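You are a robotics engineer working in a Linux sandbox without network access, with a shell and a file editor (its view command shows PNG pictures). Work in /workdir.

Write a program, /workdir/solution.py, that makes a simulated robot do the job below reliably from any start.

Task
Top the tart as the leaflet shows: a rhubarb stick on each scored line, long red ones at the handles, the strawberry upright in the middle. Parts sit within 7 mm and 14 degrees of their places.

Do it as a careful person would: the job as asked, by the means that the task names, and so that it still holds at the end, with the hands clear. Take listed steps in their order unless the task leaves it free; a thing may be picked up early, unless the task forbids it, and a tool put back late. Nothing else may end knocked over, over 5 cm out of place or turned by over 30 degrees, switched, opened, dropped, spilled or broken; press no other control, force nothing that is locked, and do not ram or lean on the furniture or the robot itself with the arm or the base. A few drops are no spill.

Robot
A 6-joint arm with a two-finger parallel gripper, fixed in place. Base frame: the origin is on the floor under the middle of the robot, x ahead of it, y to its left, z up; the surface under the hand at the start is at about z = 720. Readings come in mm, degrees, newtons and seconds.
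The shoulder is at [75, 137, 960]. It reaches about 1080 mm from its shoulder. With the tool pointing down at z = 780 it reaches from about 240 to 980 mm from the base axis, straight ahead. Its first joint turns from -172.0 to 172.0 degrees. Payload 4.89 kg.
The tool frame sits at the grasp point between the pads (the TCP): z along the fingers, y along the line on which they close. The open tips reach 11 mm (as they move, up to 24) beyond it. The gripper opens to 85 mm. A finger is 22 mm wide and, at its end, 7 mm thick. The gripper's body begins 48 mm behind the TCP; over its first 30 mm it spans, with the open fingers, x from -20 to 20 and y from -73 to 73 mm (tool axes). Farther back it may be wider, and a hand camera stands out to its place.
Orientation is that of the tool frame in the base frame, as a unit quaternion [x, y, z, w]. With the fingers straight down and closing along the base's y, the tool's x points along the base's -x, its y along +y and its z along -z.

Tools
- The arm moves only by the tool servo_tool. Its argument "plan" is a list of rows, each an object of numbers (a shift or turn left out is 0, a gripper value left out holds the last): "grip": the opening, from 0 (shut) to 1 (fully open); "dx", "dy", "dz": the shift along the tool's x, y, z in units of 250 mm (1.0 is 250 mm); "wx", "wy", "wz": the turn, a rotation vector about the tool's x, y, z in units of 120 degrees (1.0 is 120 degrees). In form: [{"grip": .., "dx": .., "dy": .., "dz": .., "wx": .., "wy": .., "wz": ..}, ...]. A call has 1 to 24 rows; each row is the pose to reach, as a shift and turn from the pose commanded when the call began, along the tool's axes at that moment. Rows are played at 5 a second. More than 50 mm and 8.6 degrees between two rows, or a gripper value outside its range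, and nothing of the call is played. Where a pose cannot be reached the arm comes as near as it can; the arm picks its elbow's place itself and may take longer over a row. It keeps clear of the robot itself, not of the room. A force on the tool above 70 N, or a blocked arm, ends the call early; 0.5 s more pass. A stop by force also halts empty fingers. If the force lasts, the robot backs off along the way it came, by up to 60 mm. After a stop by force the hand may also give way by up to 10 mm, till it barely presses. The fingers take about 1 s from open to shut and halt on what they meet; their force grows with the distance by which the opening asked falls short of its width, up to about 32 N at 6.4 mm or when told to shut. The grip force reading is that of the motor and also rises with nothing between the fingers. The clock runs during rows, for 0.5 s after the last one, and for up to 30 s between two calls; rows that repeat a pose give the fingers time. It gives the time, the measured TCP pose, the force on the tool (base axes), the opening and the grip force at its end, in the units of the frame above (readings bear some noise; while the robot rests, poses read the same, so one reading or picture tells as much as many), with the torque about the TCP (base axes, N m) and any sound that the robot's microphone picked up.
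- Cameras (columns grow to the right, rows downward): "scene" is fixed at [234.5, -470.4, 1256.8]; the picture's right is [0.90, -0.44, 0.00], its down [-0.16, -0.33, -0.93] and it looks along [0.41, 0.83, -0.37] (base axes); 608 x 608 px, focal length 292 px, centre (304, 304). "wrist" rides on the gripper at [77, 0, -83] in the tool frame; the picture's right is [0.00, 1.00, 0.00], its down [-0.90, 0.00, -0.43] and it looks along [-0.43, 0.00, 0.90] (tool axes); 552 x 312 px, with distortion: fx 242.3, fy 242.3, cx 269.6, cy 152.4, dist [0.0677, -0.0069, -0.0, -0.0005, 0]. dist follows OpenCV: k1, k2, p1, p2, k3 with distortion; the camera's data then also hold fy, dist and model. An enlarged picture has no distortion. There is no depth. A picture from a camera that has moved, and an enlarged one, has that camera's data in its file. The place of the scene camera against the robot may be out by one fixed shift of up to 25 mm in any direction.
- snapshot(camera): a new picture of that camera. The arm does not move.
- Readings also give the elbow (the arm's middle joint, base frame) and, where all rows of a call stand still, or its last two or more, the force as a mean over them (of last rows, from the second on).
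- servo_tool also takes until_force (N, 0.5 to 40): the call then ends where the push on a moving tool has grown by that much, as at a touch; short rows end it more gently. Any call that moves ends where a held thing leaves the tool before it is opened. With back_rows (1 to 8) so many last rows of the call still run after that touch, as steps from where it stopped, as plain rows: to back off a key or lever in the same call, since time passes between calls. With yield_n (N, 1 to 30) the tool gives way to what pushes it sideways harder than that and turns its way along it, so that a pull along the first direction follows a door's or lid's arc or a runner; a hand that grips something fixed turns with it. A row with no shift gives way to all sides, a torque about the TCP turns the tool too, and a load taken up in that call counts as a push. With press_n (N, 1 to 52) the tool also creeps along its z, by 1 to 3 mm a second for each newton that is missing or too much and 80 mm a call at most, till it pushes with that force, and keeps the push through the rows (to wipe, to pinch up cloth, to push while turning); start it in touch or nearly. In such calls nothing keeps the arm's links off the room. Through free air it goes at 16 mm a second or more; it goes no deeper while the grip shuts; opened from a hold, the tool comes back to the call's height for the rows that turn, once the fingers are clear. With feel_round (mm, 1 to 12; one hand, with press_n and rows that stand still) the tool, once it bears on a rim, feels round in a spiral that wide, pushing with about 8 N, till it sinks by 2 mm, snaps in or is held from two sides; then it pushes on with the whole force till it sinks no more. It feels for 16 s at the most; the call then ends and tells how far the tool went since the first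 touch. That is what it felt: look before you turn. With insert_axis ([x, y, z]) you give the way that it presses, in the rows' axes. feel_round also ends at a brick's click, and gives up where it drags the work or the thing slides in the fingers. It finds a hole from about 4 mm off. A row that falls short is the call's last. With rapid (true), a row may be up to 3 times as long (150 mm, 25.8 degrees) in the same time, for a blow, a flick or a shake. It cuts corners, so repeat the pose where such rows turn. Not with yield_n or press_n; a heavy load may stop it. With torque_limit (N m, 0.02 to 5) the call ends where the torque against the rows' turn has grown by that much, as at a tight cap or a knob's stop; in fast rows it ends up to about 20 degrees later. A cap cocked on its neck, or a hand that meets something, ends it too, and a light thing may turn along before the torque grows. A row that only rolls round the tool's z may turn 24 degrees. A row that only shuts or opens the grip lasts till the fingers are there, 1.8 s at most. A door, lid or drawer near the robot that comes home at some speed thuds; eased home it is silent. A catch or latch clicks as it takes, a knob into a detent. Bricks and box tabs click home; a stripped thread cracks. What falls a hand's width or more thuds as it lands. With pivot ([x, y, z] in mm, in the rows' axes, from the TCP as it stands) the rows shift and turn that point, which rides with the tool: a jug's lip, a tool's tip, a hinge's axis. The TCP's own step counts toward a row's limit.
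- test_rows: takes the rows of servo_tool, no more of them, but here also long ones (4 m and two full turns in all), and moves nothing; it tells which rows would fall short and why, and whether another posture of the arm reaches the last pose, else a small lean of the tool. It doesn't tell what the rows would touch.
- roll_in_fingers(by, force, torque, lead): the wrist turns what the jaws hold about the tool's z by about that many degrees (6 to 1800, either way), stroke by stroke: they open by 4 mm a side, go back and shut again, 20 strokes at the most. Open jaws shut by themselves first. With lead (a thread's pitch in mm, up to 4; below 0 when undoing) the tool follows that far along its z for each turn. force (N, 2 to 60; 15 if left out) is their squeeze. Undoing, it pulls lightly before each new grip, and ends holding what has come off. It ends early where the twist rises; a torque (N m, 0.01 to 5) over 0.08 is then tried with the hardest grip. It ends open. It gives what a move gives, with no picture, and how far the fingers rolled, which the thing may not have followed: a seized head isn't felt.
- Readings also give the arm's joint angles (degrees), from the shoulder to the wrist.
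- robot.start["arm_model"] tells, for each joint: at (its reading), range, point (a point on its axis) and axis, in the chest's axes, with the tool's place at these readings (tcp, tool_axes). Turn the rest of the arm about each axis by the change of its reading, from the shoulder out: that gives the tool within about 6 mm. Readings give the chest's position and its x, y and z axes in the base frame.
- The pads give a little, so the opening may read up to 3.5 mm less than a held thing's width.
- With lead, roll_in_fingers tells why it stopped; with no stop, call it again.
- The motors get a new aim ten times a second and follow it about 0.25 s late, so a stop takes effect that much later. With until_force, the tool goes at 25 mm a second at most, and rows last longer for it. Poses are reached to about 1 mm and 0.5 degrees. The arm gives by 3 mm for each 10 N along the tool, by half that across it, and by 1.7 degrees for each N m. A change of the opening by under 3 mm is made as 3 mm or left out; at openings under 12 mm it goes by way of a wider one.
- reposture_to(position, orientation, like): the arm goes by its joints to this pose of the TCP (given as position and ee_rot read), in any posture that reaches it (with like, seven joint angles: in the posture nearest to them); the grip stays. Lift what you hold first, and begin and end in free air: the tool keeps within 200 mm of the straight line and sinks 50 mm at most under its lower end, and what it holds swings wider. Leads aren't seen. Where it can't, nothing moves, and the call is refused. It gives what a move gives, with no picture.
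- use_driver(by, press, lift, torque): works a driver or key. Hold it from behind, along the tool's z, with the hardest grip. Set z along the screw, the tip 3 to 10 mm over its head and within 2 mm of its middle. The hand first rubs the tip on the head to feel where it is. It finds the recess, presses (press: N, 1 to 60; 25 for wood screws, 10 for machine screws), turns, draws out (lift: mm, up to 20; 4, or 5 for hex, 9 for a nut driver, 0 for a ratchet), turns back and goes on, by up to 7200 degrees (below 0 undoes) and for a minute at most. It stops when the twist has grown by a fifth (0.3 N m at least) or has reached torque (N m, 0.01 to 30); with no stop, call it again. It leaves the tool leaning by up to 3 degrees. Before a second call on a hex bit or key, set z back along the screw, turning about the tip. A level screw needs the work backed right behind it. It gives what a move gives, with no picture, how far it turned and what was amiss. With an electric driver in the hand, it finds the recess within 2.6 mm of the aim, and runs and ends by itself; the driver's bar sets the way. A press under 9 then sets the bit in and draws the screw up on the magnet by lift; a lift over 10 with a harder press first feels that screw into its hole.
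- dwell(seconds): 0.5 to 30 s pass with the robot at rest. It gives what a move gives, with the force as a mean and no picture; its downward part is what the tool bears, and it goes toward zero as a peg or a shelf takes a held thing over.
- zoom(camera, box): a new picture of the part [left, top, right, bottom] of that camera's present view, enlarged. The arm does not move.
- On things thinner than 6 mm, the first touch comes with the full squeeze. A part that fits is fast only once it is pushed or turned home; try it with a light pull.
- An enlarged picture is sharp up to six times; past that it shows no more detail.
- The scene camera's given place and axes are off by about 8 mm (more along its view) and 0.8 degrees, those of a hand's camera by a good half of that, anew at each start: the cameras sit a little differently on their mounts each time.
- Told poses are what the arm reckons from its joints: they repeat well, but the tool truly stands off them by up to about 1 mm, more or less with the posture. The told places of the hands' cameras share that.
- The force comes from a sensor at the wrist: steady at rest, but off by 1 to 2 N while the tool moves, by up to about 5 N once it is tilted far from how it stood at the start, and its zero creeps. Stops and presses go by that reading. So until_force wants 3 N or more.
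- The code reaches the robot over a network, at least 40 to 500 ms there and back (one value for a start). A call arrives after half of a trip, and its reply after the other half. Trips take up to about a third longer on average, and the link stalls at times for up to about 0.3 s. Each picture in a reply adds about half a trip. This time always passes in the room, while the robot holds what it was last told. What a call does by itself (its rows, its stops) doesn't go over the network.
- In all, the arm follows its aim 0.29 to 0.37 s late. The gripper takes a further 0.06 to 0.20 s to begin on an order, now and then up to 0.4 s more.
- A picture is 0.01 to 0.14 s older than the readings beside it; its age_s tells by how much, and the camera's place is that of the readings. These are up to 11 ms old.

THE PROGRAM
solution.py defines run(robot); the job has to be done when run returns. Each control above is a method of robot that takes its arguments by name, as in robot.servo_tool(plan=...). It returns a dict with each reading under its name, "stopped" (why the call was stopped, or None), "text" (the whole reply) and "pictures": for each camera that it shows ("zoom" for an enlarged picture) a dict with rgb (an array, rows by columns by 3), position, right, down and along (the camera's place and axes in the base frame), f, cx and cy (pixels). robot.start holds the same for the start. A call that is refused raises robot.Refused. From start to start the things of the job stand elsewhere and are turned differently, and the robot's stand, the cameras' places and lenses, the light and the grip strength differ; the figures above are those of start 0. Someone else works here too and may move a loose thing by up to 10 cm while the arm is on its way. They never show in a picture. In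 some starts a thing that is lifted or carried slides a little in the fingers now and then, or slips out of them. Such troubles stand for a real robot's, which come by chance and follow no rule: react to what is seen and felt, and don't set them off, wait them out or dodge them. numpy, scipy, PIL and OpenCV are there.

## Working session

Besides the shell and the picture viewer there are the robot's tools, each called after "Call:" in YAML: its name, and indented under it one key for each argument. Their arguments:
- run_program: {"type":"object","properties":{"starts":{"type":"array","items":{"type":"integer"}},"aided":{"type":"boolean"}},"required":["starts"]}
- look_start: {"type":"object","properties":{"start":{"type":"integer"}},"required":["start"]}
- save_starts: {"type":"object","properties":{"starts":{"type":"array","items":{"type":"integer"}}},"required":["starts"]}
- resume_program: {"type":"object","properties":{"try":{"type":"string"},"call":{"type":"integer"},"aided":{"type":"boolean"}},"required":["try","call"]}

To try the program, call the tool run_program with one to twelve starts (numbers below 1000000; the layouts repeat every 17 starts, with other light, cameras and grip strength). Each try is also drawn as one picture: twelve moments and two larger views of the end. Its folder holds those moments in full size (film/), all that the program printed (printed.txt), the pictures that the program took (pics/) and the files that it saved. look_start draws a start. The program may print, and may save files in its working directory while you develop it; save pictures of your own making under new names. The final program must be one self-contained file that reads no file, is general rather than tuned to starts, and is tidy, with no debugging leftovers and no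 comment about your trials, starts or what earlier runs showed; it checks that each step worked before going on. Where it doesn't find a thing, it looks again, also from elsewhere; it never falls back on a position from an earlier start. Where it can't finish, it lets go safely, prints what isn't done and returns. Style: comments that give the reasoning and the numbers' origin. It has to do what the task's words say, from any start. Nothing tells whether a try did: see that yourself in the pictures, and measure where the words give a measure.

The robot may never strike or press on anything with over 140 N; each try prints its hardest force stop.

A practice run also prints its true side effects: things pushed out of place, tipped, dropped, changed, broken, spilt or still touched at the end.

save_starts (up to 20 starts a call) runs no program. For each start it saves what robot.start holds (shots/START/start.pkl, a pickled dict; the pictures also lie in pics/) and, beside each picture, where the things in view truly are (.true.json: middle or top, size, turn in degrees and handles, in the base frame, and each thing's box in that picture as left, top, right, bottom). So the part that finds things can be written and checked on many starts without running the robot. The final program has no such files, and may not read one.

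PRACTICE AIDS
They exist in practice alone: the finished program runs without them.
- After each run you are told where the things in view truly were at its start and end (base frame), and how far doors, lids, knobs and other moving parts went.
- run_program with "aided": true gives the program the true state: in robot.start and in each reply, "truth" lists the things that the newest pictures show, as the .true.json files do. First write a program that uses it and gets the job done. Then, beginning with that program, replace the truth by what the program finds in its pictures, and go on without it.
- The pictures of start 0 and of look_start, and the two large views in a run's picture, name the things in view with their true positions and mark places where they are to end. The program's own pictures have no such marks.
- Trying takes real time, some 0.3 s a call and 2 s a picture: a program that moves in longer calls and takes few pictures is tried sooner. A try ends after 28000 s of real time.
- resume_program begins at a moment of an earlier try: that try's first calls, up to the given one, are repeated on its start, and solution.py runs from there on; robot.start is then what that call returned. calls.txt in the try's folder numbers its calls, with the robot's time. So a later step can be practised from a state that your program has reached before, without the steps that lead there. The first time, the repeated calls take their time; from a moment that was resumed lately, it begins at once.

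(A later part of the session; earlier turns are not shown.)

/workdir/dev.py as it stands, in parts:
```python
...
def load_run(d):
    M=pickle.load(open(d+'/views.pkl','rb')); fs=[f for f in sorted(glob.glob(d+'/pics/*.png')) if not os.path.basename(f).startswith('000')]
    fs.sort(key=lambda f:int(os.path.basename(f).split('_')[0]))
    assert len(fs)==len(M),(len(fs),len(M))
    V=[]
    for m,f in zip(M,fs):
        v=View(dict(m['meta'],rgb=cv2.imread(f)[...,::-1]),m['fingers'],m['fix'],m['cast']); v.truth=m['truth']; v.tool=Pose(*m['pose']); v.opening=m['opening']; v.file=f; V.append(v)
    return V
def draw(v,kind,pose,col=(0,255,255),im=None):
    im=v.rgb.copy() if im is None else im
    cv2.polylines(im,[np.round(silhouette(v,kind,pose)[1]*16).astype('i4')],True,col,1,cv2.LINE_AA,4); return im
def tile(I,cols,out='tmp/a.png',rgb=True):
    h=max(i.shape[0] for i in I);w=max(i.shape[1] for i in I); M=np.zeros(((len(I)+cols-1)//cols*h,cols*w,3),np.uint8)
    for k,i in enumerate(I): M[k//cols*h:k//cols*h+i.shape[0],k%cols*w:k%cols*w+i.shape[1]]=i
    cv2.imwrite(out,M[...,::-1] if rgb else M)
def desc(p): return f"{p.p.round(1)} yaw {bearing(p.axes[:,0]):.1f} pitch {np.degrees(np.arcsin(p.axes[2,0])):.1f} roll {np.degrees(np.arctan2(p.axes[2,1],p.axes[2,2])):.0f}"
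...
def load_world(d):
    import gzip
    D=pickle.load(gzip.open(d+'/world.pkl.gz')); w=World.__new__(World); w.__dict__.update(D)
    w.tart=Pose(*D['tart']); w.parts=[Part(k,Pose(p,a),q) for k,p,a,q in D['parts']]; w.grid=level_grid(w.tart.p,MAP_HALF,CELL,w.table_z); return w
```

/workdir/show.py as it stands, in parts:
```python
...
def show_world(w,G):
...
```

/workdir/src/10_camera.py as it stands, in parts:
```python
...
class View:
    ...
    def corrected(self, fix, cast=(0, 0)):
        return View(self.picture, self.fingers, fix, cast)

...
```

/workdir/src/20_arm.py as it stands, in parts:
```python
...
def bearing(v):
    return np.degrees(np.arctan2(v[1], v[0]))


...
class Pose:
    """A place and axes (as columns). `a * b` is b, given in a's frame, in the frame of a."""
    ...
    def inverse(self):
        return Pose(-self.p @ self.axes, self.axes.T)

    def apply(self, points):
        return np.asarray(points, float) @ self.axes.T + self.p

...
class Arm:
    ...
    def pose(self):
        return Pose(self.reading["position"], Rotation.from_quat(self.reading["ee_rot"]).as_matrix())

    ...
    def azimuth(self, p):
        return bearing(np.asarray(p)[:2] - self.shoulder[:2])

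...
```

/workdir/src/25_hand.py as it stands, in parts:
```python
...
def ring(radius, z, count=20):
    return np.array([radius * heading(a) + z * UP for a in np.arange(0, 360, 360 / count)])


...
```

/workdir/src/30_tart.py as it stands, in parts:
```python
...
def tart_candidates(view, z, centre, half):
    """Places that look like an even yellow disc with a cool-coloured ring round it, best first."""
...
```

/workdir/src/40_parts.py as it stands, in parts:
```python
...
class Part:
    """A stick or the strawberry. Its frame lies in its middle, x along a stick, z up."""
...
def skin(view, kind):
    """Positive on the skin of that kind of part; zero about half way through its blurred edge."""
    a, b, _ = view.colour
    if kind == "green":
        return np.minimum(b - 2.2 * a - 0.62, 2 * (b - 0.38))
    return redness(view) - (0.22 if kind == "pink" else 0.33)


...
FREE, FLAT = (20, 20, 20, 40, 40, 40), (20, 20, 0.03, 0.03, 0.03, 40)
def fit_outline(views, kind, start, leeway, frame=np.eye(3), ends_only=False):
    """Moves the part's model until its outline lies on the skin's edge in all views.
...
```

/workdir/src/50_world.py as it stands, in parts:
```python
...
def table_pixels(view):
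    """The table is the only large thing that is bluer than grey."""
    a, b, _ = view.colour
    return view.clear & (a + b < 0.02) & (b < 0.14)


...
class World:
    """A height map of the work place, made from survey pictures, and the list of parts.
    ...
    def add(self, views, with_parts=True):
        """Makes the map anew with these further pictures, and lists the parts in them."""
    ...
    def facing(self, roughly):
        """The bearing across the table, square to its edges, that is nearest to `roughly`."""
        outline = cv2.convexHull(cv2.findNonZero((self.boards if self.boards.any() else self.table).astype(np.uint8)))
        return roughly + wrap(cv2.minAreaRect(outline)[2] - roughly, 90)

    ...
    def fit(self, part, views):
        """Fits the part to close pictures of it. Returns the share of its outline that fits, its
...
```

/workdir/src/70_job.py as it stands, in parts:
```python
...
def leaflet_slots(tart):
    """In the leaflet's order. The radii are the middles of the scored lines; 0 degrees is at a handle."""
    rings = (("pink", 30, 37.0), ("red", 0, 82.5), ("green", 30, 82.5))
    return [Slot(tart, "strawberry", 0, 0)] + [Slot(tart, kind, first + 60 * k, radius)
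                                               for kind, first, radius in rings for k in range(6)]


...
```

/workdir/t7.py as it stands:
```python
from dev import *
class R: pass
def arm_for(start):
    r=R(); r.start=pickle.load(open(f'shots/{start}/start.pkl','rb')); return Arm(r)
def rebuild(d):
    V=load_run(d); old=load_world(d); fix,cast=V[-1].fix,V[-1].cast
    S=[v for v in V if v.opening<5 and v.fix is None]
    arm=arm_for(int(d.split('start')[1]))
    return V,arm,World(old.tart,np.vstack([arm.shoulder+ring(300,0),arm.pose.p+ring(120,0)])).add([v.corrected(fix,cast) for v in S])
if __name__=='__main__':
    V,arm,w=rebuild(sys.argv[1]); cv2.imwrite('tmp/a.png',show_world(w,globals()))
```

```bash
cd /workdir && grep -A24 "inspect" runs/026_start29/log.txt | grep -v "off \[[01]\.[0-9] [01]\.[0-9 ]\]" | cut -c1-170; cat > t11.py <<'E'
from t7 import *
V=load_run('runs/026_start33'); w=load_world('runs/026_start33'); w.parts=[]
S=leaflet_slots(w.tart); s=[s for s in S if s.kind=='pink' and s.angle==210][0]
v=V[123]
sc,p=fit_outline([v],'pink',s.pose,FLAT); print(sc,desc(p),desc(s.pose))
sc2,p2,c=w.fit(Part('pink',s.pose),[v]); print(sc2,desc(p2))
im=draw(v,'pink',p); draw(v,'pink',p2,(0,0,255),im)
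tile([cv2.resize(im,None,fx=2,fy=2),cv2.resize(np.dstack([np.uint8(np.clip(skin(v,'pink')*400+128,0,255))]*3),None,fx=2,fy=2)],1)
d=[(np.array(v.picture['position'])-(v.tool*Pose(V[0].tool.inverse().apply(V[0].picture['position']),np.eye(3))).p) for v in V]
print(np.percentile(np.linalg.norm(d,axis=1),[50,90,100]))
E
python3 t11.py
```

```text
[816s c351 v106] inspect
[822s c354 v108]   check red 300 0.67 off [2.  0.6] | TRUE d[ 1.5  0.8 -0.3] dyaw -1 tilt 0 cert 0.9
[822s c355 v109]   check red 240 0.71 off [2.6 0.3] | TRUE d[ 0.9  0.1 -0.3] dyaw -1 tilt 0 cert 13.7
[822s c356 v110]   check pink 150 0.36 off [  0.4 102. ] | TRUE d[ 0.1  0.1 -0.2] dyaw 0 tilt 0 cert 0.5
[822s c356 v110]   check pink 30 0.75 off [2.1 1.3] | TRUE d[ 1.1  0.3 -0.3] dyaw -2 tilt 0 cert 10.1
[822s c358 v112]   check pink 210 0.79 off [2.9 0.2] | TRUE ? cert 10.9
[834s c361 v114]   check green 90 0.69 off [2.  0.4] | TRUE d[ 0.6  1.8 -0.3] dyaw -1 tilt 0 cert 11.8
[834s c361 v114] slot pink 150 try 5 part pink [537.9 409.5 750.3] 0.88
[839s c363 v115]   fit pink 1 0.82 [537.9 408.  750.3] y106 p0 r-0 | TRUE d[ 1.1  1.  -0.3] dyaw -1 tilt 0 cert 8.4 cover [0.98]
[842s c365 v116]   fit pink 2 0.83 [538.6 408.1 751.6] y106 p0 r-0 | TRUE d[ 0.4  0.9 -1.6] dyaw -1 tilt 0 cert 22.0 cover [0.97, 0.83]
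[842s c365 v116]   in place already
[842s c365 v116] inspect
[847s c369 v119]   check red 240 0.71 off [2.8 0.3] | TRUE d[ 0.9 -0.4 -0.3] dyaw -1 tilt 0 cert 14.6
[847s c369 v119]   check green 270 0.74 off [1.  0.2] | TRUE d[ 1.6 -0.6 -0.3] dyaw -1 tilt 0 cert 10.4
[847s c370 v120]   check pink 30 0.75 off [2.  1.4] | TRUE d[ 1.   0.  -0.3] dyaw -2 tilt 0 cert 10.5
[847s c370 v120]   check pink 90 0.7 off [0.  0.4] | TRUE d[ 0.8  0.5 -0.3] dyaw -1 tilt 0 cert 9.1
[847s c372 v122]   check pink 210 0.8 off [2.7 0.2] | TRUE ? cert 12.0
0.6077816806201962 [531.4 469.9 749.8] yaw -14.2 pitch 0.0 roll 0 [530.9 470.4 749.8] yaw -15.1 pitch 0.0 roll 0
0.7137778726513873 [523.9 471.7 757.8] yaw -102.8 pitch -90.0 roll -87
[0.55 1.02 1.57]
```

View /workdir/tmp/a.png

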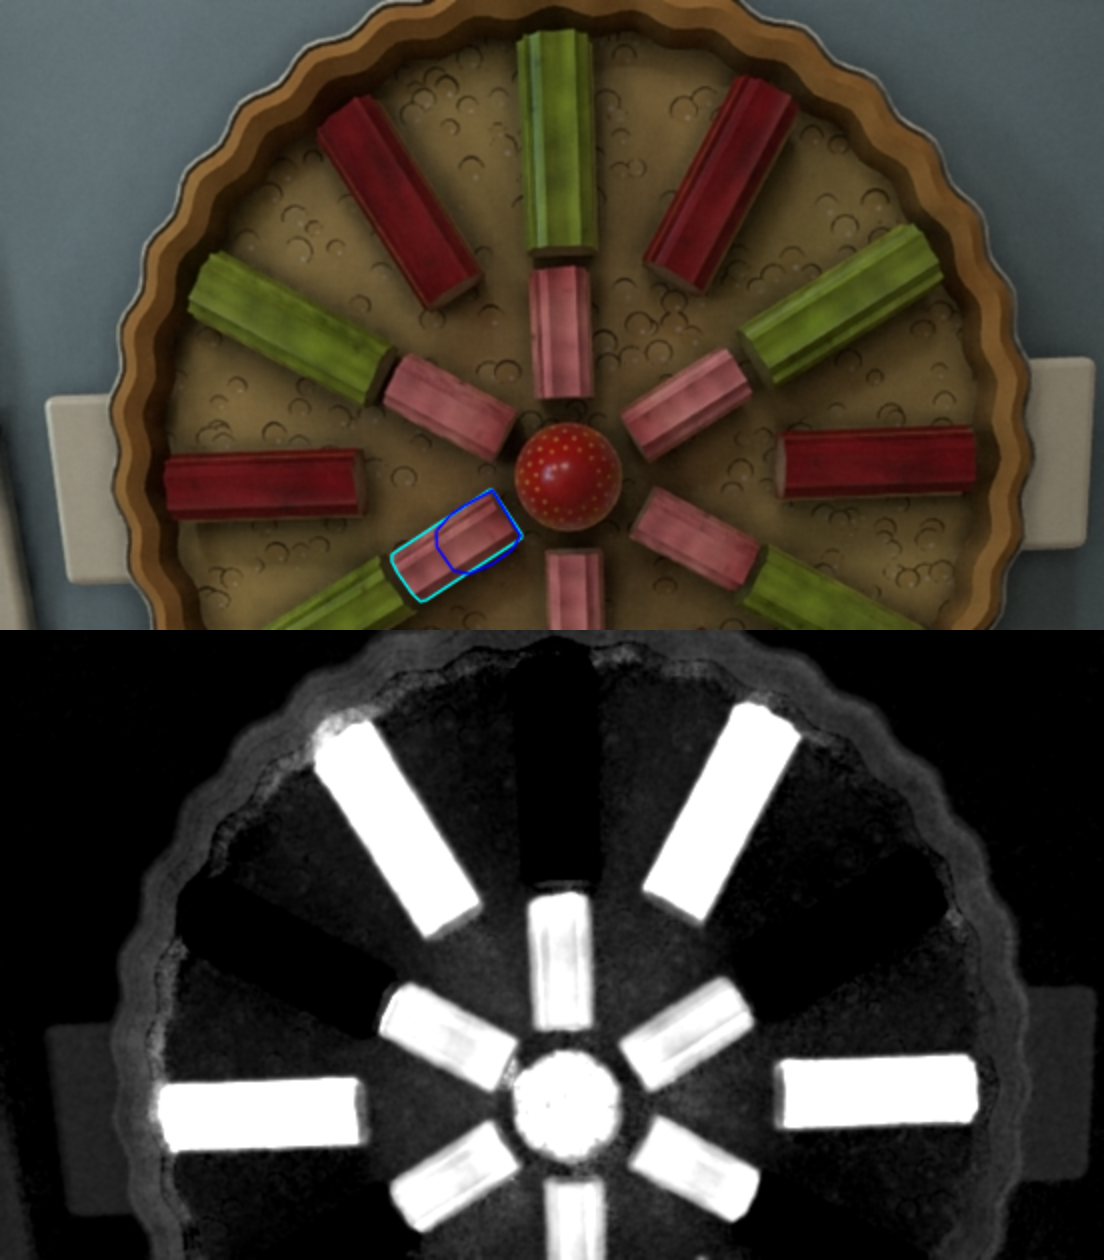

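```bash
cd /workdir && grep -B8 -A8 "no route" runs/026_start24/log.txt | cut -c1-170; grep -A42 "search red" runs/026_start31/log.txt | cut -c1-170 | head -60; python3 t7.py runs/026_start31
```

```text
[255s c109 v37]   touch [-0.2 -0.2 -0.7]
[259s c112 v38]   check pink 270 0.85 off [1.1 0. ] | TRUE ? cert 14.7
[259s c112 v38] slot pink 330 try 1 part pink [955.5 325.5 727.6] 0.89
[266s c114 v39]   fit pink 1 0.98 [954.8 325.6 727.5] y120 p0 r0 | TRUE d[ 0.2 -0.6  0.5] dyaw 0 tilt 0 cert 12.2 cover [0.96]
[266s c114 v39]   cramped 34
[278s c117 v40]   fit pink 2 0.93 [954.9 325.8 727.5] y120 p0 r-0 | TRUE d[ 0.1 -0.8  0.5] dyaw 0 tilt 0 cert 20.7 cover [0.95, 0.87]
[278s c117 v40]   plan final 5.0 w 17 29 lean 12 in hand [ 3.5  0.  22.8] goal [555.  446.3 749.5] y105 p0 r0
[287s c119 v40]   gripped 15.3 11.2 width 16.8 [-0.1, -0.5, 2.0]
[288s c120 v40]   no route to [549.6 448.5 813.8]
[288s c120 v40]   no route to [549.6 448.5 813.8]
[288s c120 v40]   put aside
[288s c120 v40]   cramped 107
[326s c129 v40]   lost at [522.2 217.5 798.2] 24.8
[330s c131 v41] slot pink 330 try 2 part pink [528.1 216.2 727.6] 0.9
[341s c133 v42]   fit pink 1 0.95 [527.7 217.1 727.5] y119 p0 r0 | TRUE d[ 1.3 -1.1  0.5] dyaw -0 tilt 0 cert 10.5 cover [0.95]
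[344s c135 v43]   fit pink 2 0.91 [527.9 217.  727.5] y119 p0 r0 | TRUE d[ 1.1 -1.   0.5] dyaw -0 tilt 0 cert 21.0 cover [0.94, 0.87]
[344s c135 v43]   plan final 0.6 w 16 28 lean 0 in hand [ 7.   0.  18.5] goal [555.  446.3 749.5] y105 p0 r0
[351s c137 v43]   gripped 15.3 13.7 width 15.9 [0.2, 0.8, 0.1]
[540s c212 v69] search red
[607s c226 v76] search red
[694s c240 v83] slot red 300 try 3 part red [517.6 106.8 728.4] 0.79
[714s c242 v84]   fit red 1 0.61 [522.7 111.9 736.4] y-175 p-0 r0 | TRUE d[-3.7 -1.9 -1.4] dyaw 7 tilt 16 cert 8.7 cover [0.85]
[722s c244 v85]   fit red 2 0.9 [519.8 110.3 734.3] y12 p13 r9 | TRUE d[-0.8 -0.3  0.7] dyaw 0 tilt 16 cert 18.9 cover [0.9, 0.95]
[729s c246 v86]   fit red 3 0.91 [519.8 110.4 734.2] y12 p13 r9 | TRUE d[-0.8 -0.4  0.8] dyaw 0 tilt 16 cert 23.5 cover [0.89, 0.95, 0.97]
[742s c249 v87]   fit red 4 0.89 [519.8 110.3 734.3] y12 p13 r9 | TRUE d[-0.8 -0.3  0.7] dyaw 0 tilt 16 cert 29.1 cover [0.9, 0.95, 0.97, 0.89]
[742s c249 v87]   no plan
[750s c251 v88] slot red 300 try 4 part red [518.9 109.4 728.4] 0.87
[771s c253 v89]   fit red 1 0.67 [518.4 111.5 736.4] y6 p0 r0 | TRUE d[ 0.6 -1.5 -1.4] dyaw 6 tilt 16 cert 5.1 cover [0.95]
[776s c254 v89]   cramped 12
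[779s c256 v90]   fit red 2 0.95 [519.9 110.1 734.1] y12 p14 r9 | TRUE d[-0.9 -0.1  0.9] dyaw -0 tilt 16 cert 17.9 cover [0.97, 0.94]
[779s c256 v90]   cramped 6
[784s c258 v91]   fit red 3 0.95 [519.9 110.2 734.2] y12 p14 r9 | TRUE d[-0.9 -0.2  0.8] dyaw -0 tilt 16 cert 33.8 cover [0.97, 0.94, 0.94]
[784s c258 v91]   plan final 2.8 w 19 31 lean 9 in hand [-8.   0.  18.4] goal [482.8 423.1 750.4] y-45 p0 r0
[792s c260 v91]   gripped 18.4 14.3 width 18.6 [-0.9, -2.0, -0.4]
[794s c261 v91]   cramped 12
[802s c264 v92]   in hand 0.81 [ 1.4 -0.  -0.1] [-0.  -0.2  0. ] | TRUE d[ 1.2  0.1 -0.5] dyaw 0 tilt 1
[808s c265 v92]   touch [ 0.3 -1.1 -1. ]
[811s c268 v93]   check red 300 0.81 off [0.8 0.2] | TRUE d[ 0.5 -0.3 -0.4] dyaw 0 tilt 0 cert 16.0
[811s c268 v93] slot green 30 try 1 part green [302.1 710.4 736.4] 0.85
[816s c270 v94]   fit green 1 0.72 [302.5 709.1 736.4] y-83 p-0 r0 | TRUE d[-0.5 -1.1 -0.4] dyaw 0 tilt 0 cert 5.3 cover [0.89]
[820s c272 v95]   fit green 2 0.79 [302.3 709.2 736.4] y-83 p-0 r-0 | TRUE d[-0.3 -1.2 -0.4] dyaw -0 tilt 0 cert 14.1 cover [0.88, 0.86]
[820s c272 v95]   plan final 0.7 w 19 31 lean 0 in hand [ 0.   0.  20.6] goal [483.1 539.8 750.4] y45 p0 r0
[828s c274 v95]   gripped 18.4 13.6 width 18.6 [-1.4, -0.2, -0.9]
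[836s c277 v96]   in hand 0.7 [-1.3  0.2 -0.1] [ 0.  -0.1 -0. ] | TRUE d[-0.8  1.  -0.5] dyaw -0 tilt 1
[842s c278 v96]   touch [-1.   0.3 -0.1]
[846s c281 v97]   check green 30 0.88 off [1.6 0.1] | TRUE d[-0.7 -0.5 -0.4] dyaw 0 tilt 0 cert 15.6
[846s c281 v97] slot green 90 try 1 part green [148.7 737.6 728.4] 0.82
[853s c283 v98]   fit green 1 0.6 [153.7 731.6 736.4] y3 p0 r-0 | TRUE d[-3.7  0.4 -2.4] dyaw -5 tilt 14 cert 12.2 cover [0.92]
[860s c285 v98]   cramped 12
[865s c288 v99]   fit green 2 0.89 [151.2 732.9 734.3] y-2 p10 r-9 | TRUE d[-1.2 -0.9 -0.3] dyaw -0 tilt 14 cert 19.8 cover [0.94, 0.97]
[879s c291 v99]   cramped 12
[884s c294 v100]   fit green 3 0.82 [151.1 732.6 734.5] y-2 p10 r-9 | TRUE d[-1.1 -0.6 -0.5] dyaw -0 tilt 14 cert 39.6 cover [0.94, 0.97, 0.89]
[884s c294 v100]   plan stage 14.8 w 19 31 lean 51 in hand [-8.   0.  22.7] goal [266.6 639.6 736.4] y-90 p0 r0
[893s c296 v100]   gripped 18.4 13.3 width 18.6 [-2.7, -0.8, -3.1]
[903s c300 v101]   in hand 0.78 [ 2.3 -0.1  0.3] [ 0.  -0.3 -0. ] | TRUE d[ 1.3 -0.6  0.1] dyaw -0 tilt 0
[908s c301 v101]   touch [ 0.7 -0.   1.1]
[912s c303 v101] slot green 90 try 2 part green [266.6 639.6 736.4] 0.85
[916s c305 v102]   fit green 1 0.95 [267.1 639.7 736.4] y-90 p-0 r-0 | TRUE d[-1.1 -0.7 -0.4] dyaw -0 tilt 0 cert 1.3 cover [0.95]
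[919s c307 v103]   fit green 2 0.88 [267.  639.7 736.3] y-90 p-0 r-0 | TRUE d[-1.  -0.7 -0.3] dyaw -0 tilt 0 cert 15.4 cover [0.95, 0.86]
[919s c307 v103]   plan final 0.5 w 19 31 lean 0 in hand [ 0.   0.  20.6] goal [403.5 561.3 750.4] y-75 p0 r0
[927s c309 v103]   gripped 18.4 13.5 width 18.6 [-1.7, -0.7, -0.2]
[932s c312 v104]   in hand 0.64 [ 0.5 -0.1  0.1] [ 0.   0.2 -0. ] | TRUE d[-0.4 -1.2  0.7] dyaw 0 tilt 0
```

View /workdir/tmp/a.png

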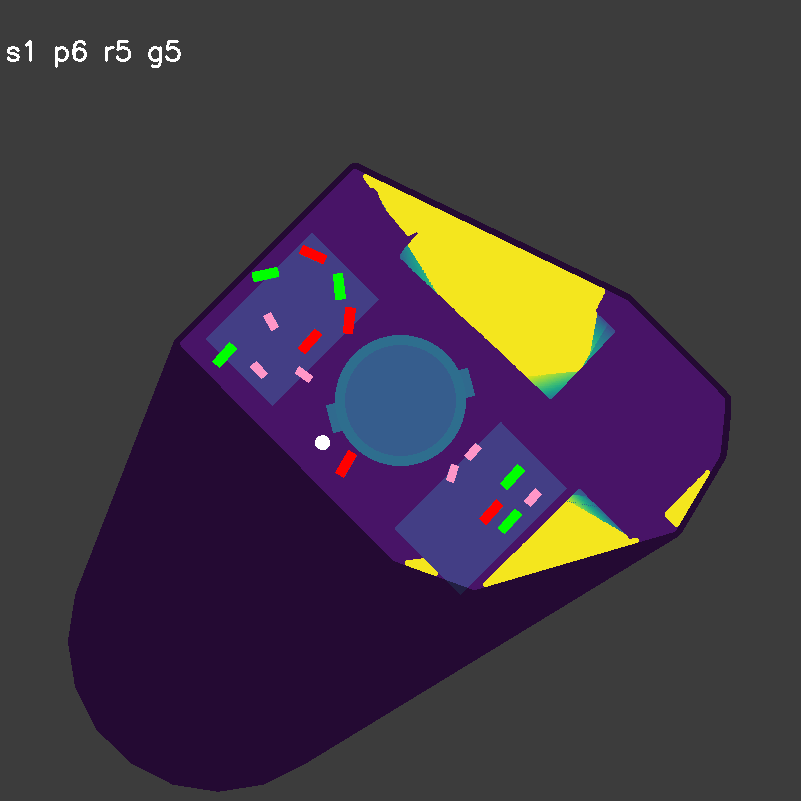

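```bash
cd /workdir && head -1 runs/026_start31/log.txt; python3 - <<'E'
from t7 import *
V=load_run('runs/026_start31'); fix,cast=V[-1].fix,V[-1].cast; print(cast)
I=[]
for v in V[:8]:
    v=v.corrected(fix,cast); m=v.rgb.copy(); m[table_pixels(v)]=(0,0,255); I+= [v.rgb,m]
tile(I,4)
E
```

```text
[64s c29 v14] calibrated [-5.7  0.4 -2.9] [0.18, 0.09, -0.07] 0.18 8 6 tart [424.6 481.6 742.4] 14.9
[np.float32(-0.006984189), np.float32(-0.00034725666)]
```

View /workdir/tmp/a.png

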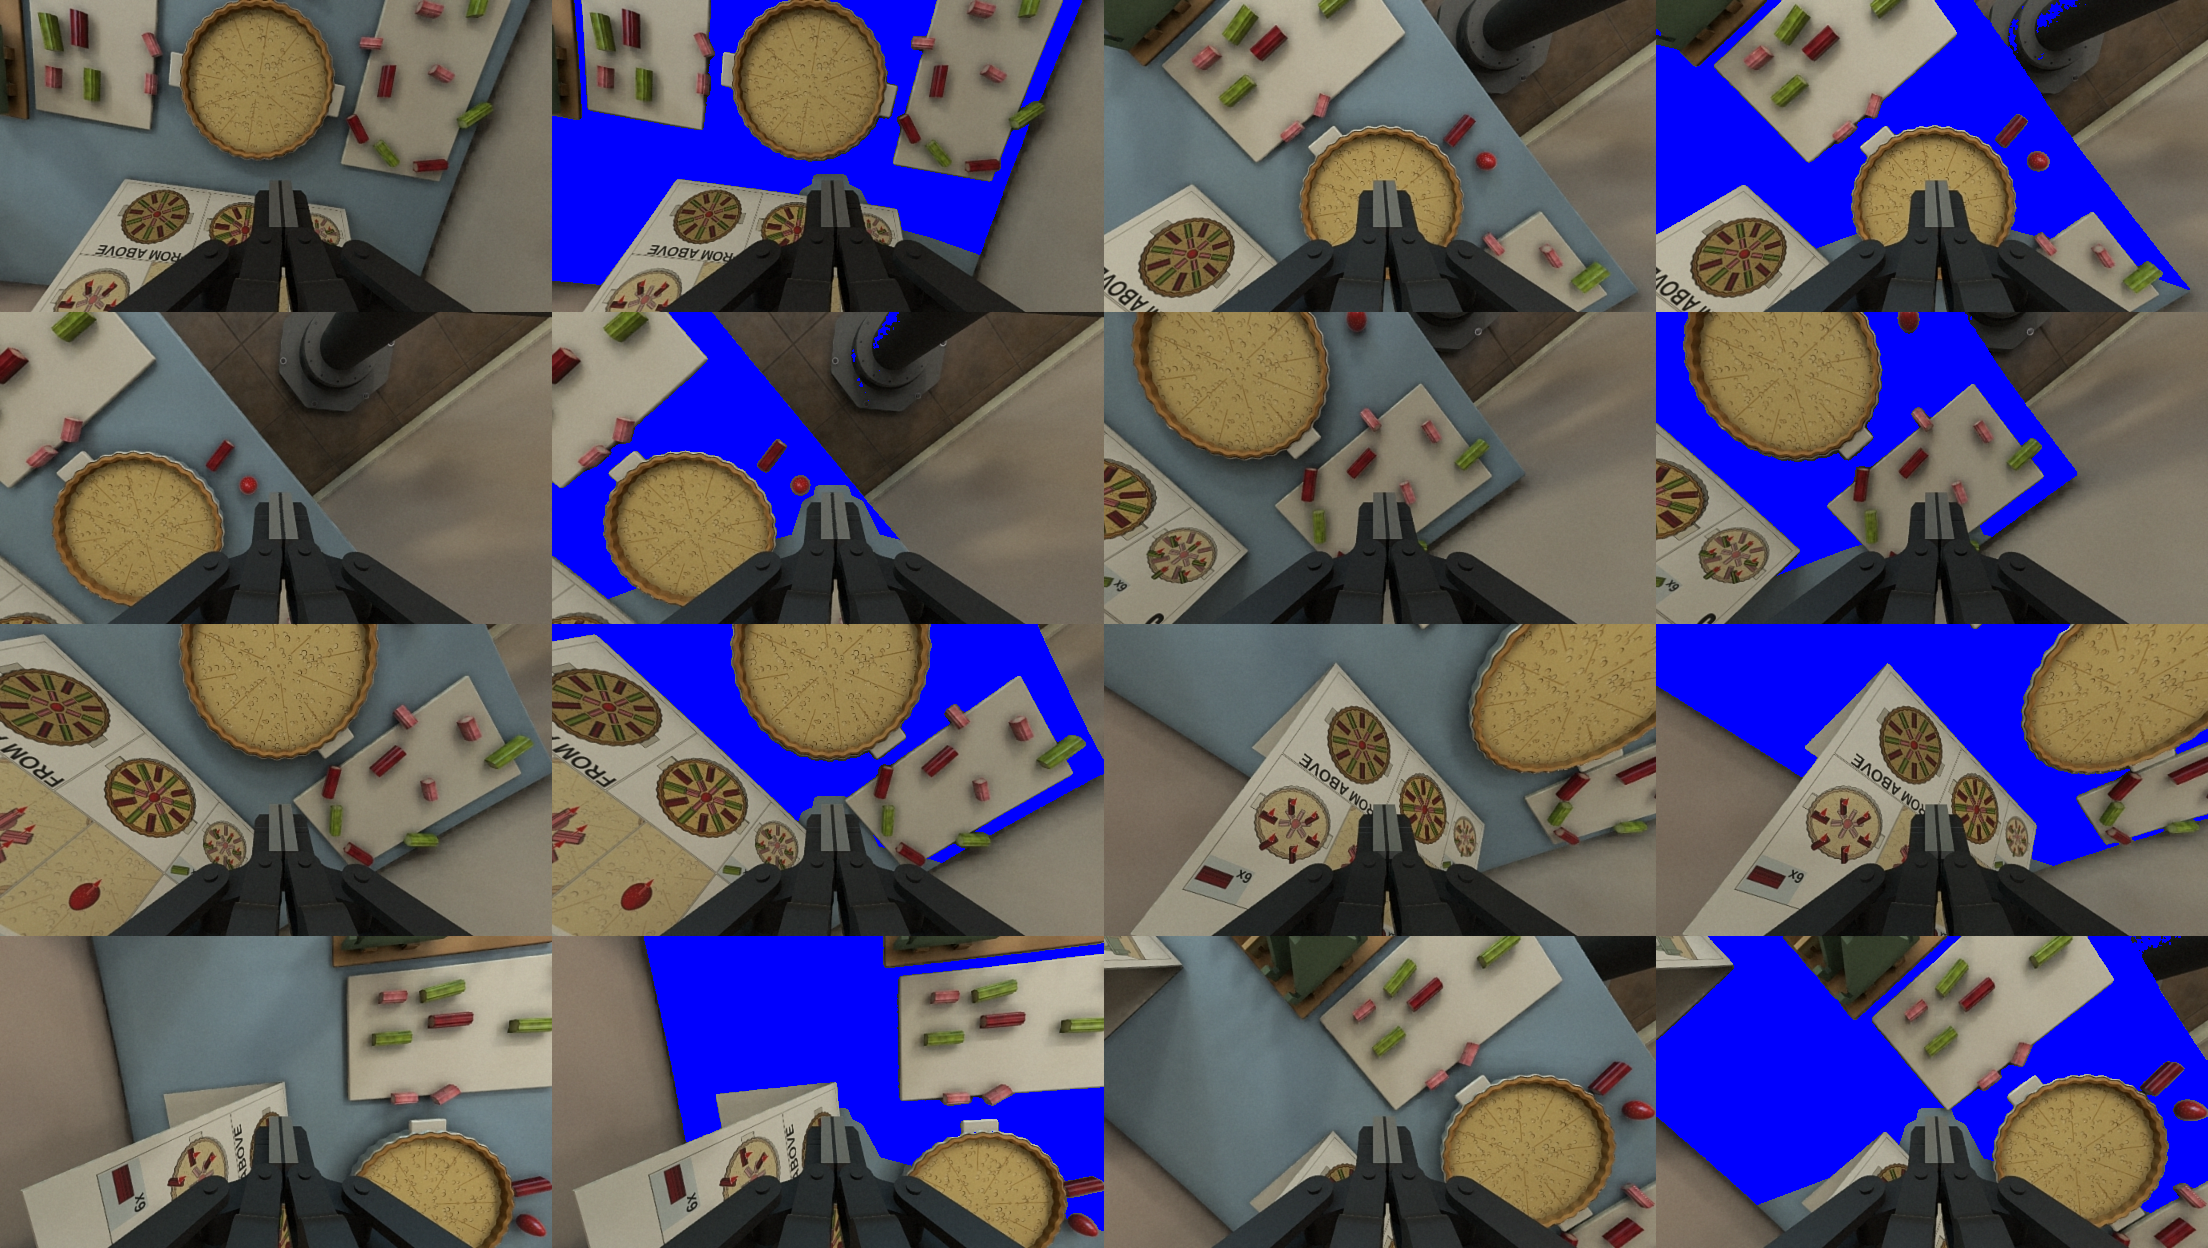

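```bash
cd /workdir && cat > t12.py <<'E'
from t7 import *
I=[]
for d in sorted(glob.glob('runs/02[456]_start*')):
    V=load_run(d); old=load_world(d); cast=V[-1].cast; arm=arm_for(int(d.split('start')[1]))
    c=tart_candidates(V[0],742,old.tart.p,300)[0]
    w=World(Pose(c,np.eye(3)),np.vstack([arm.shoulder+ring(300,0),arm.pose.p+ring(120,0)])).add([V[0].corrected(None,cast)],with_parts=False)
    print(d,'az %.0f facing %.0f'%(arm.azimuth(c),w.facing(arm.azimuth(c))),'final %.0f'%old.facing(arm.azimuth(c)),'boards',w.boards.sum(),'handle %.0f'%bearing(old.tart.axes[:,0]))
    if d.endswith('31'):
        I=[show_world(w,globals())[...,::-1]]+[v.rgb for v in V[12:14]]
tile(I,3)
E
python3 t12.py
```

```text
runs/024_start17 az 44 facing 45 final 45 boards 11714 handle 135
runs/024_start18 az 47 facing 47 final 64 boards 14352 handle 135
runs/024_start19 az 43 facing 48 final 64 boards 14265 handle 135
runs/024_start32 az -46 facing -43 final -47 boards 0 handle 45
runs/025_start20 az 47 facing 42 final 47 boards 13893 handle 135
runs/025_start21 az 51 facing 41 final 43 boards 12453 handle 135
runs/025_start22 az -8 facing -9 final -1 boards 0 handle 90
runs/025_start23 az 44 facing 39 final 37 boards 28412 handle 135
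runs/025_start24 az 40 facing 43 final 45 boards 0 handle 135
runs/025_start25 az 52 facing 44 final 44 boards 10131 handle 135
runs/026_start24 az 40 facing 43 final 45 boards 0 handle 135
runs/026_start26 az 56 facing 47 final 47 boards 23842 handle 135
runs/026_start27 az 44 facing 47 final 48 boards 26878 handle 135
runs/026_start29 az 43 facing 47 final 46 boards 11621 handle 136
runs/026_start31 az 53 facing 95 final 45 boards 9641 handle 15
runs/026_start33 az 48 facing 43 final 43 boards 27816 handle 135
```

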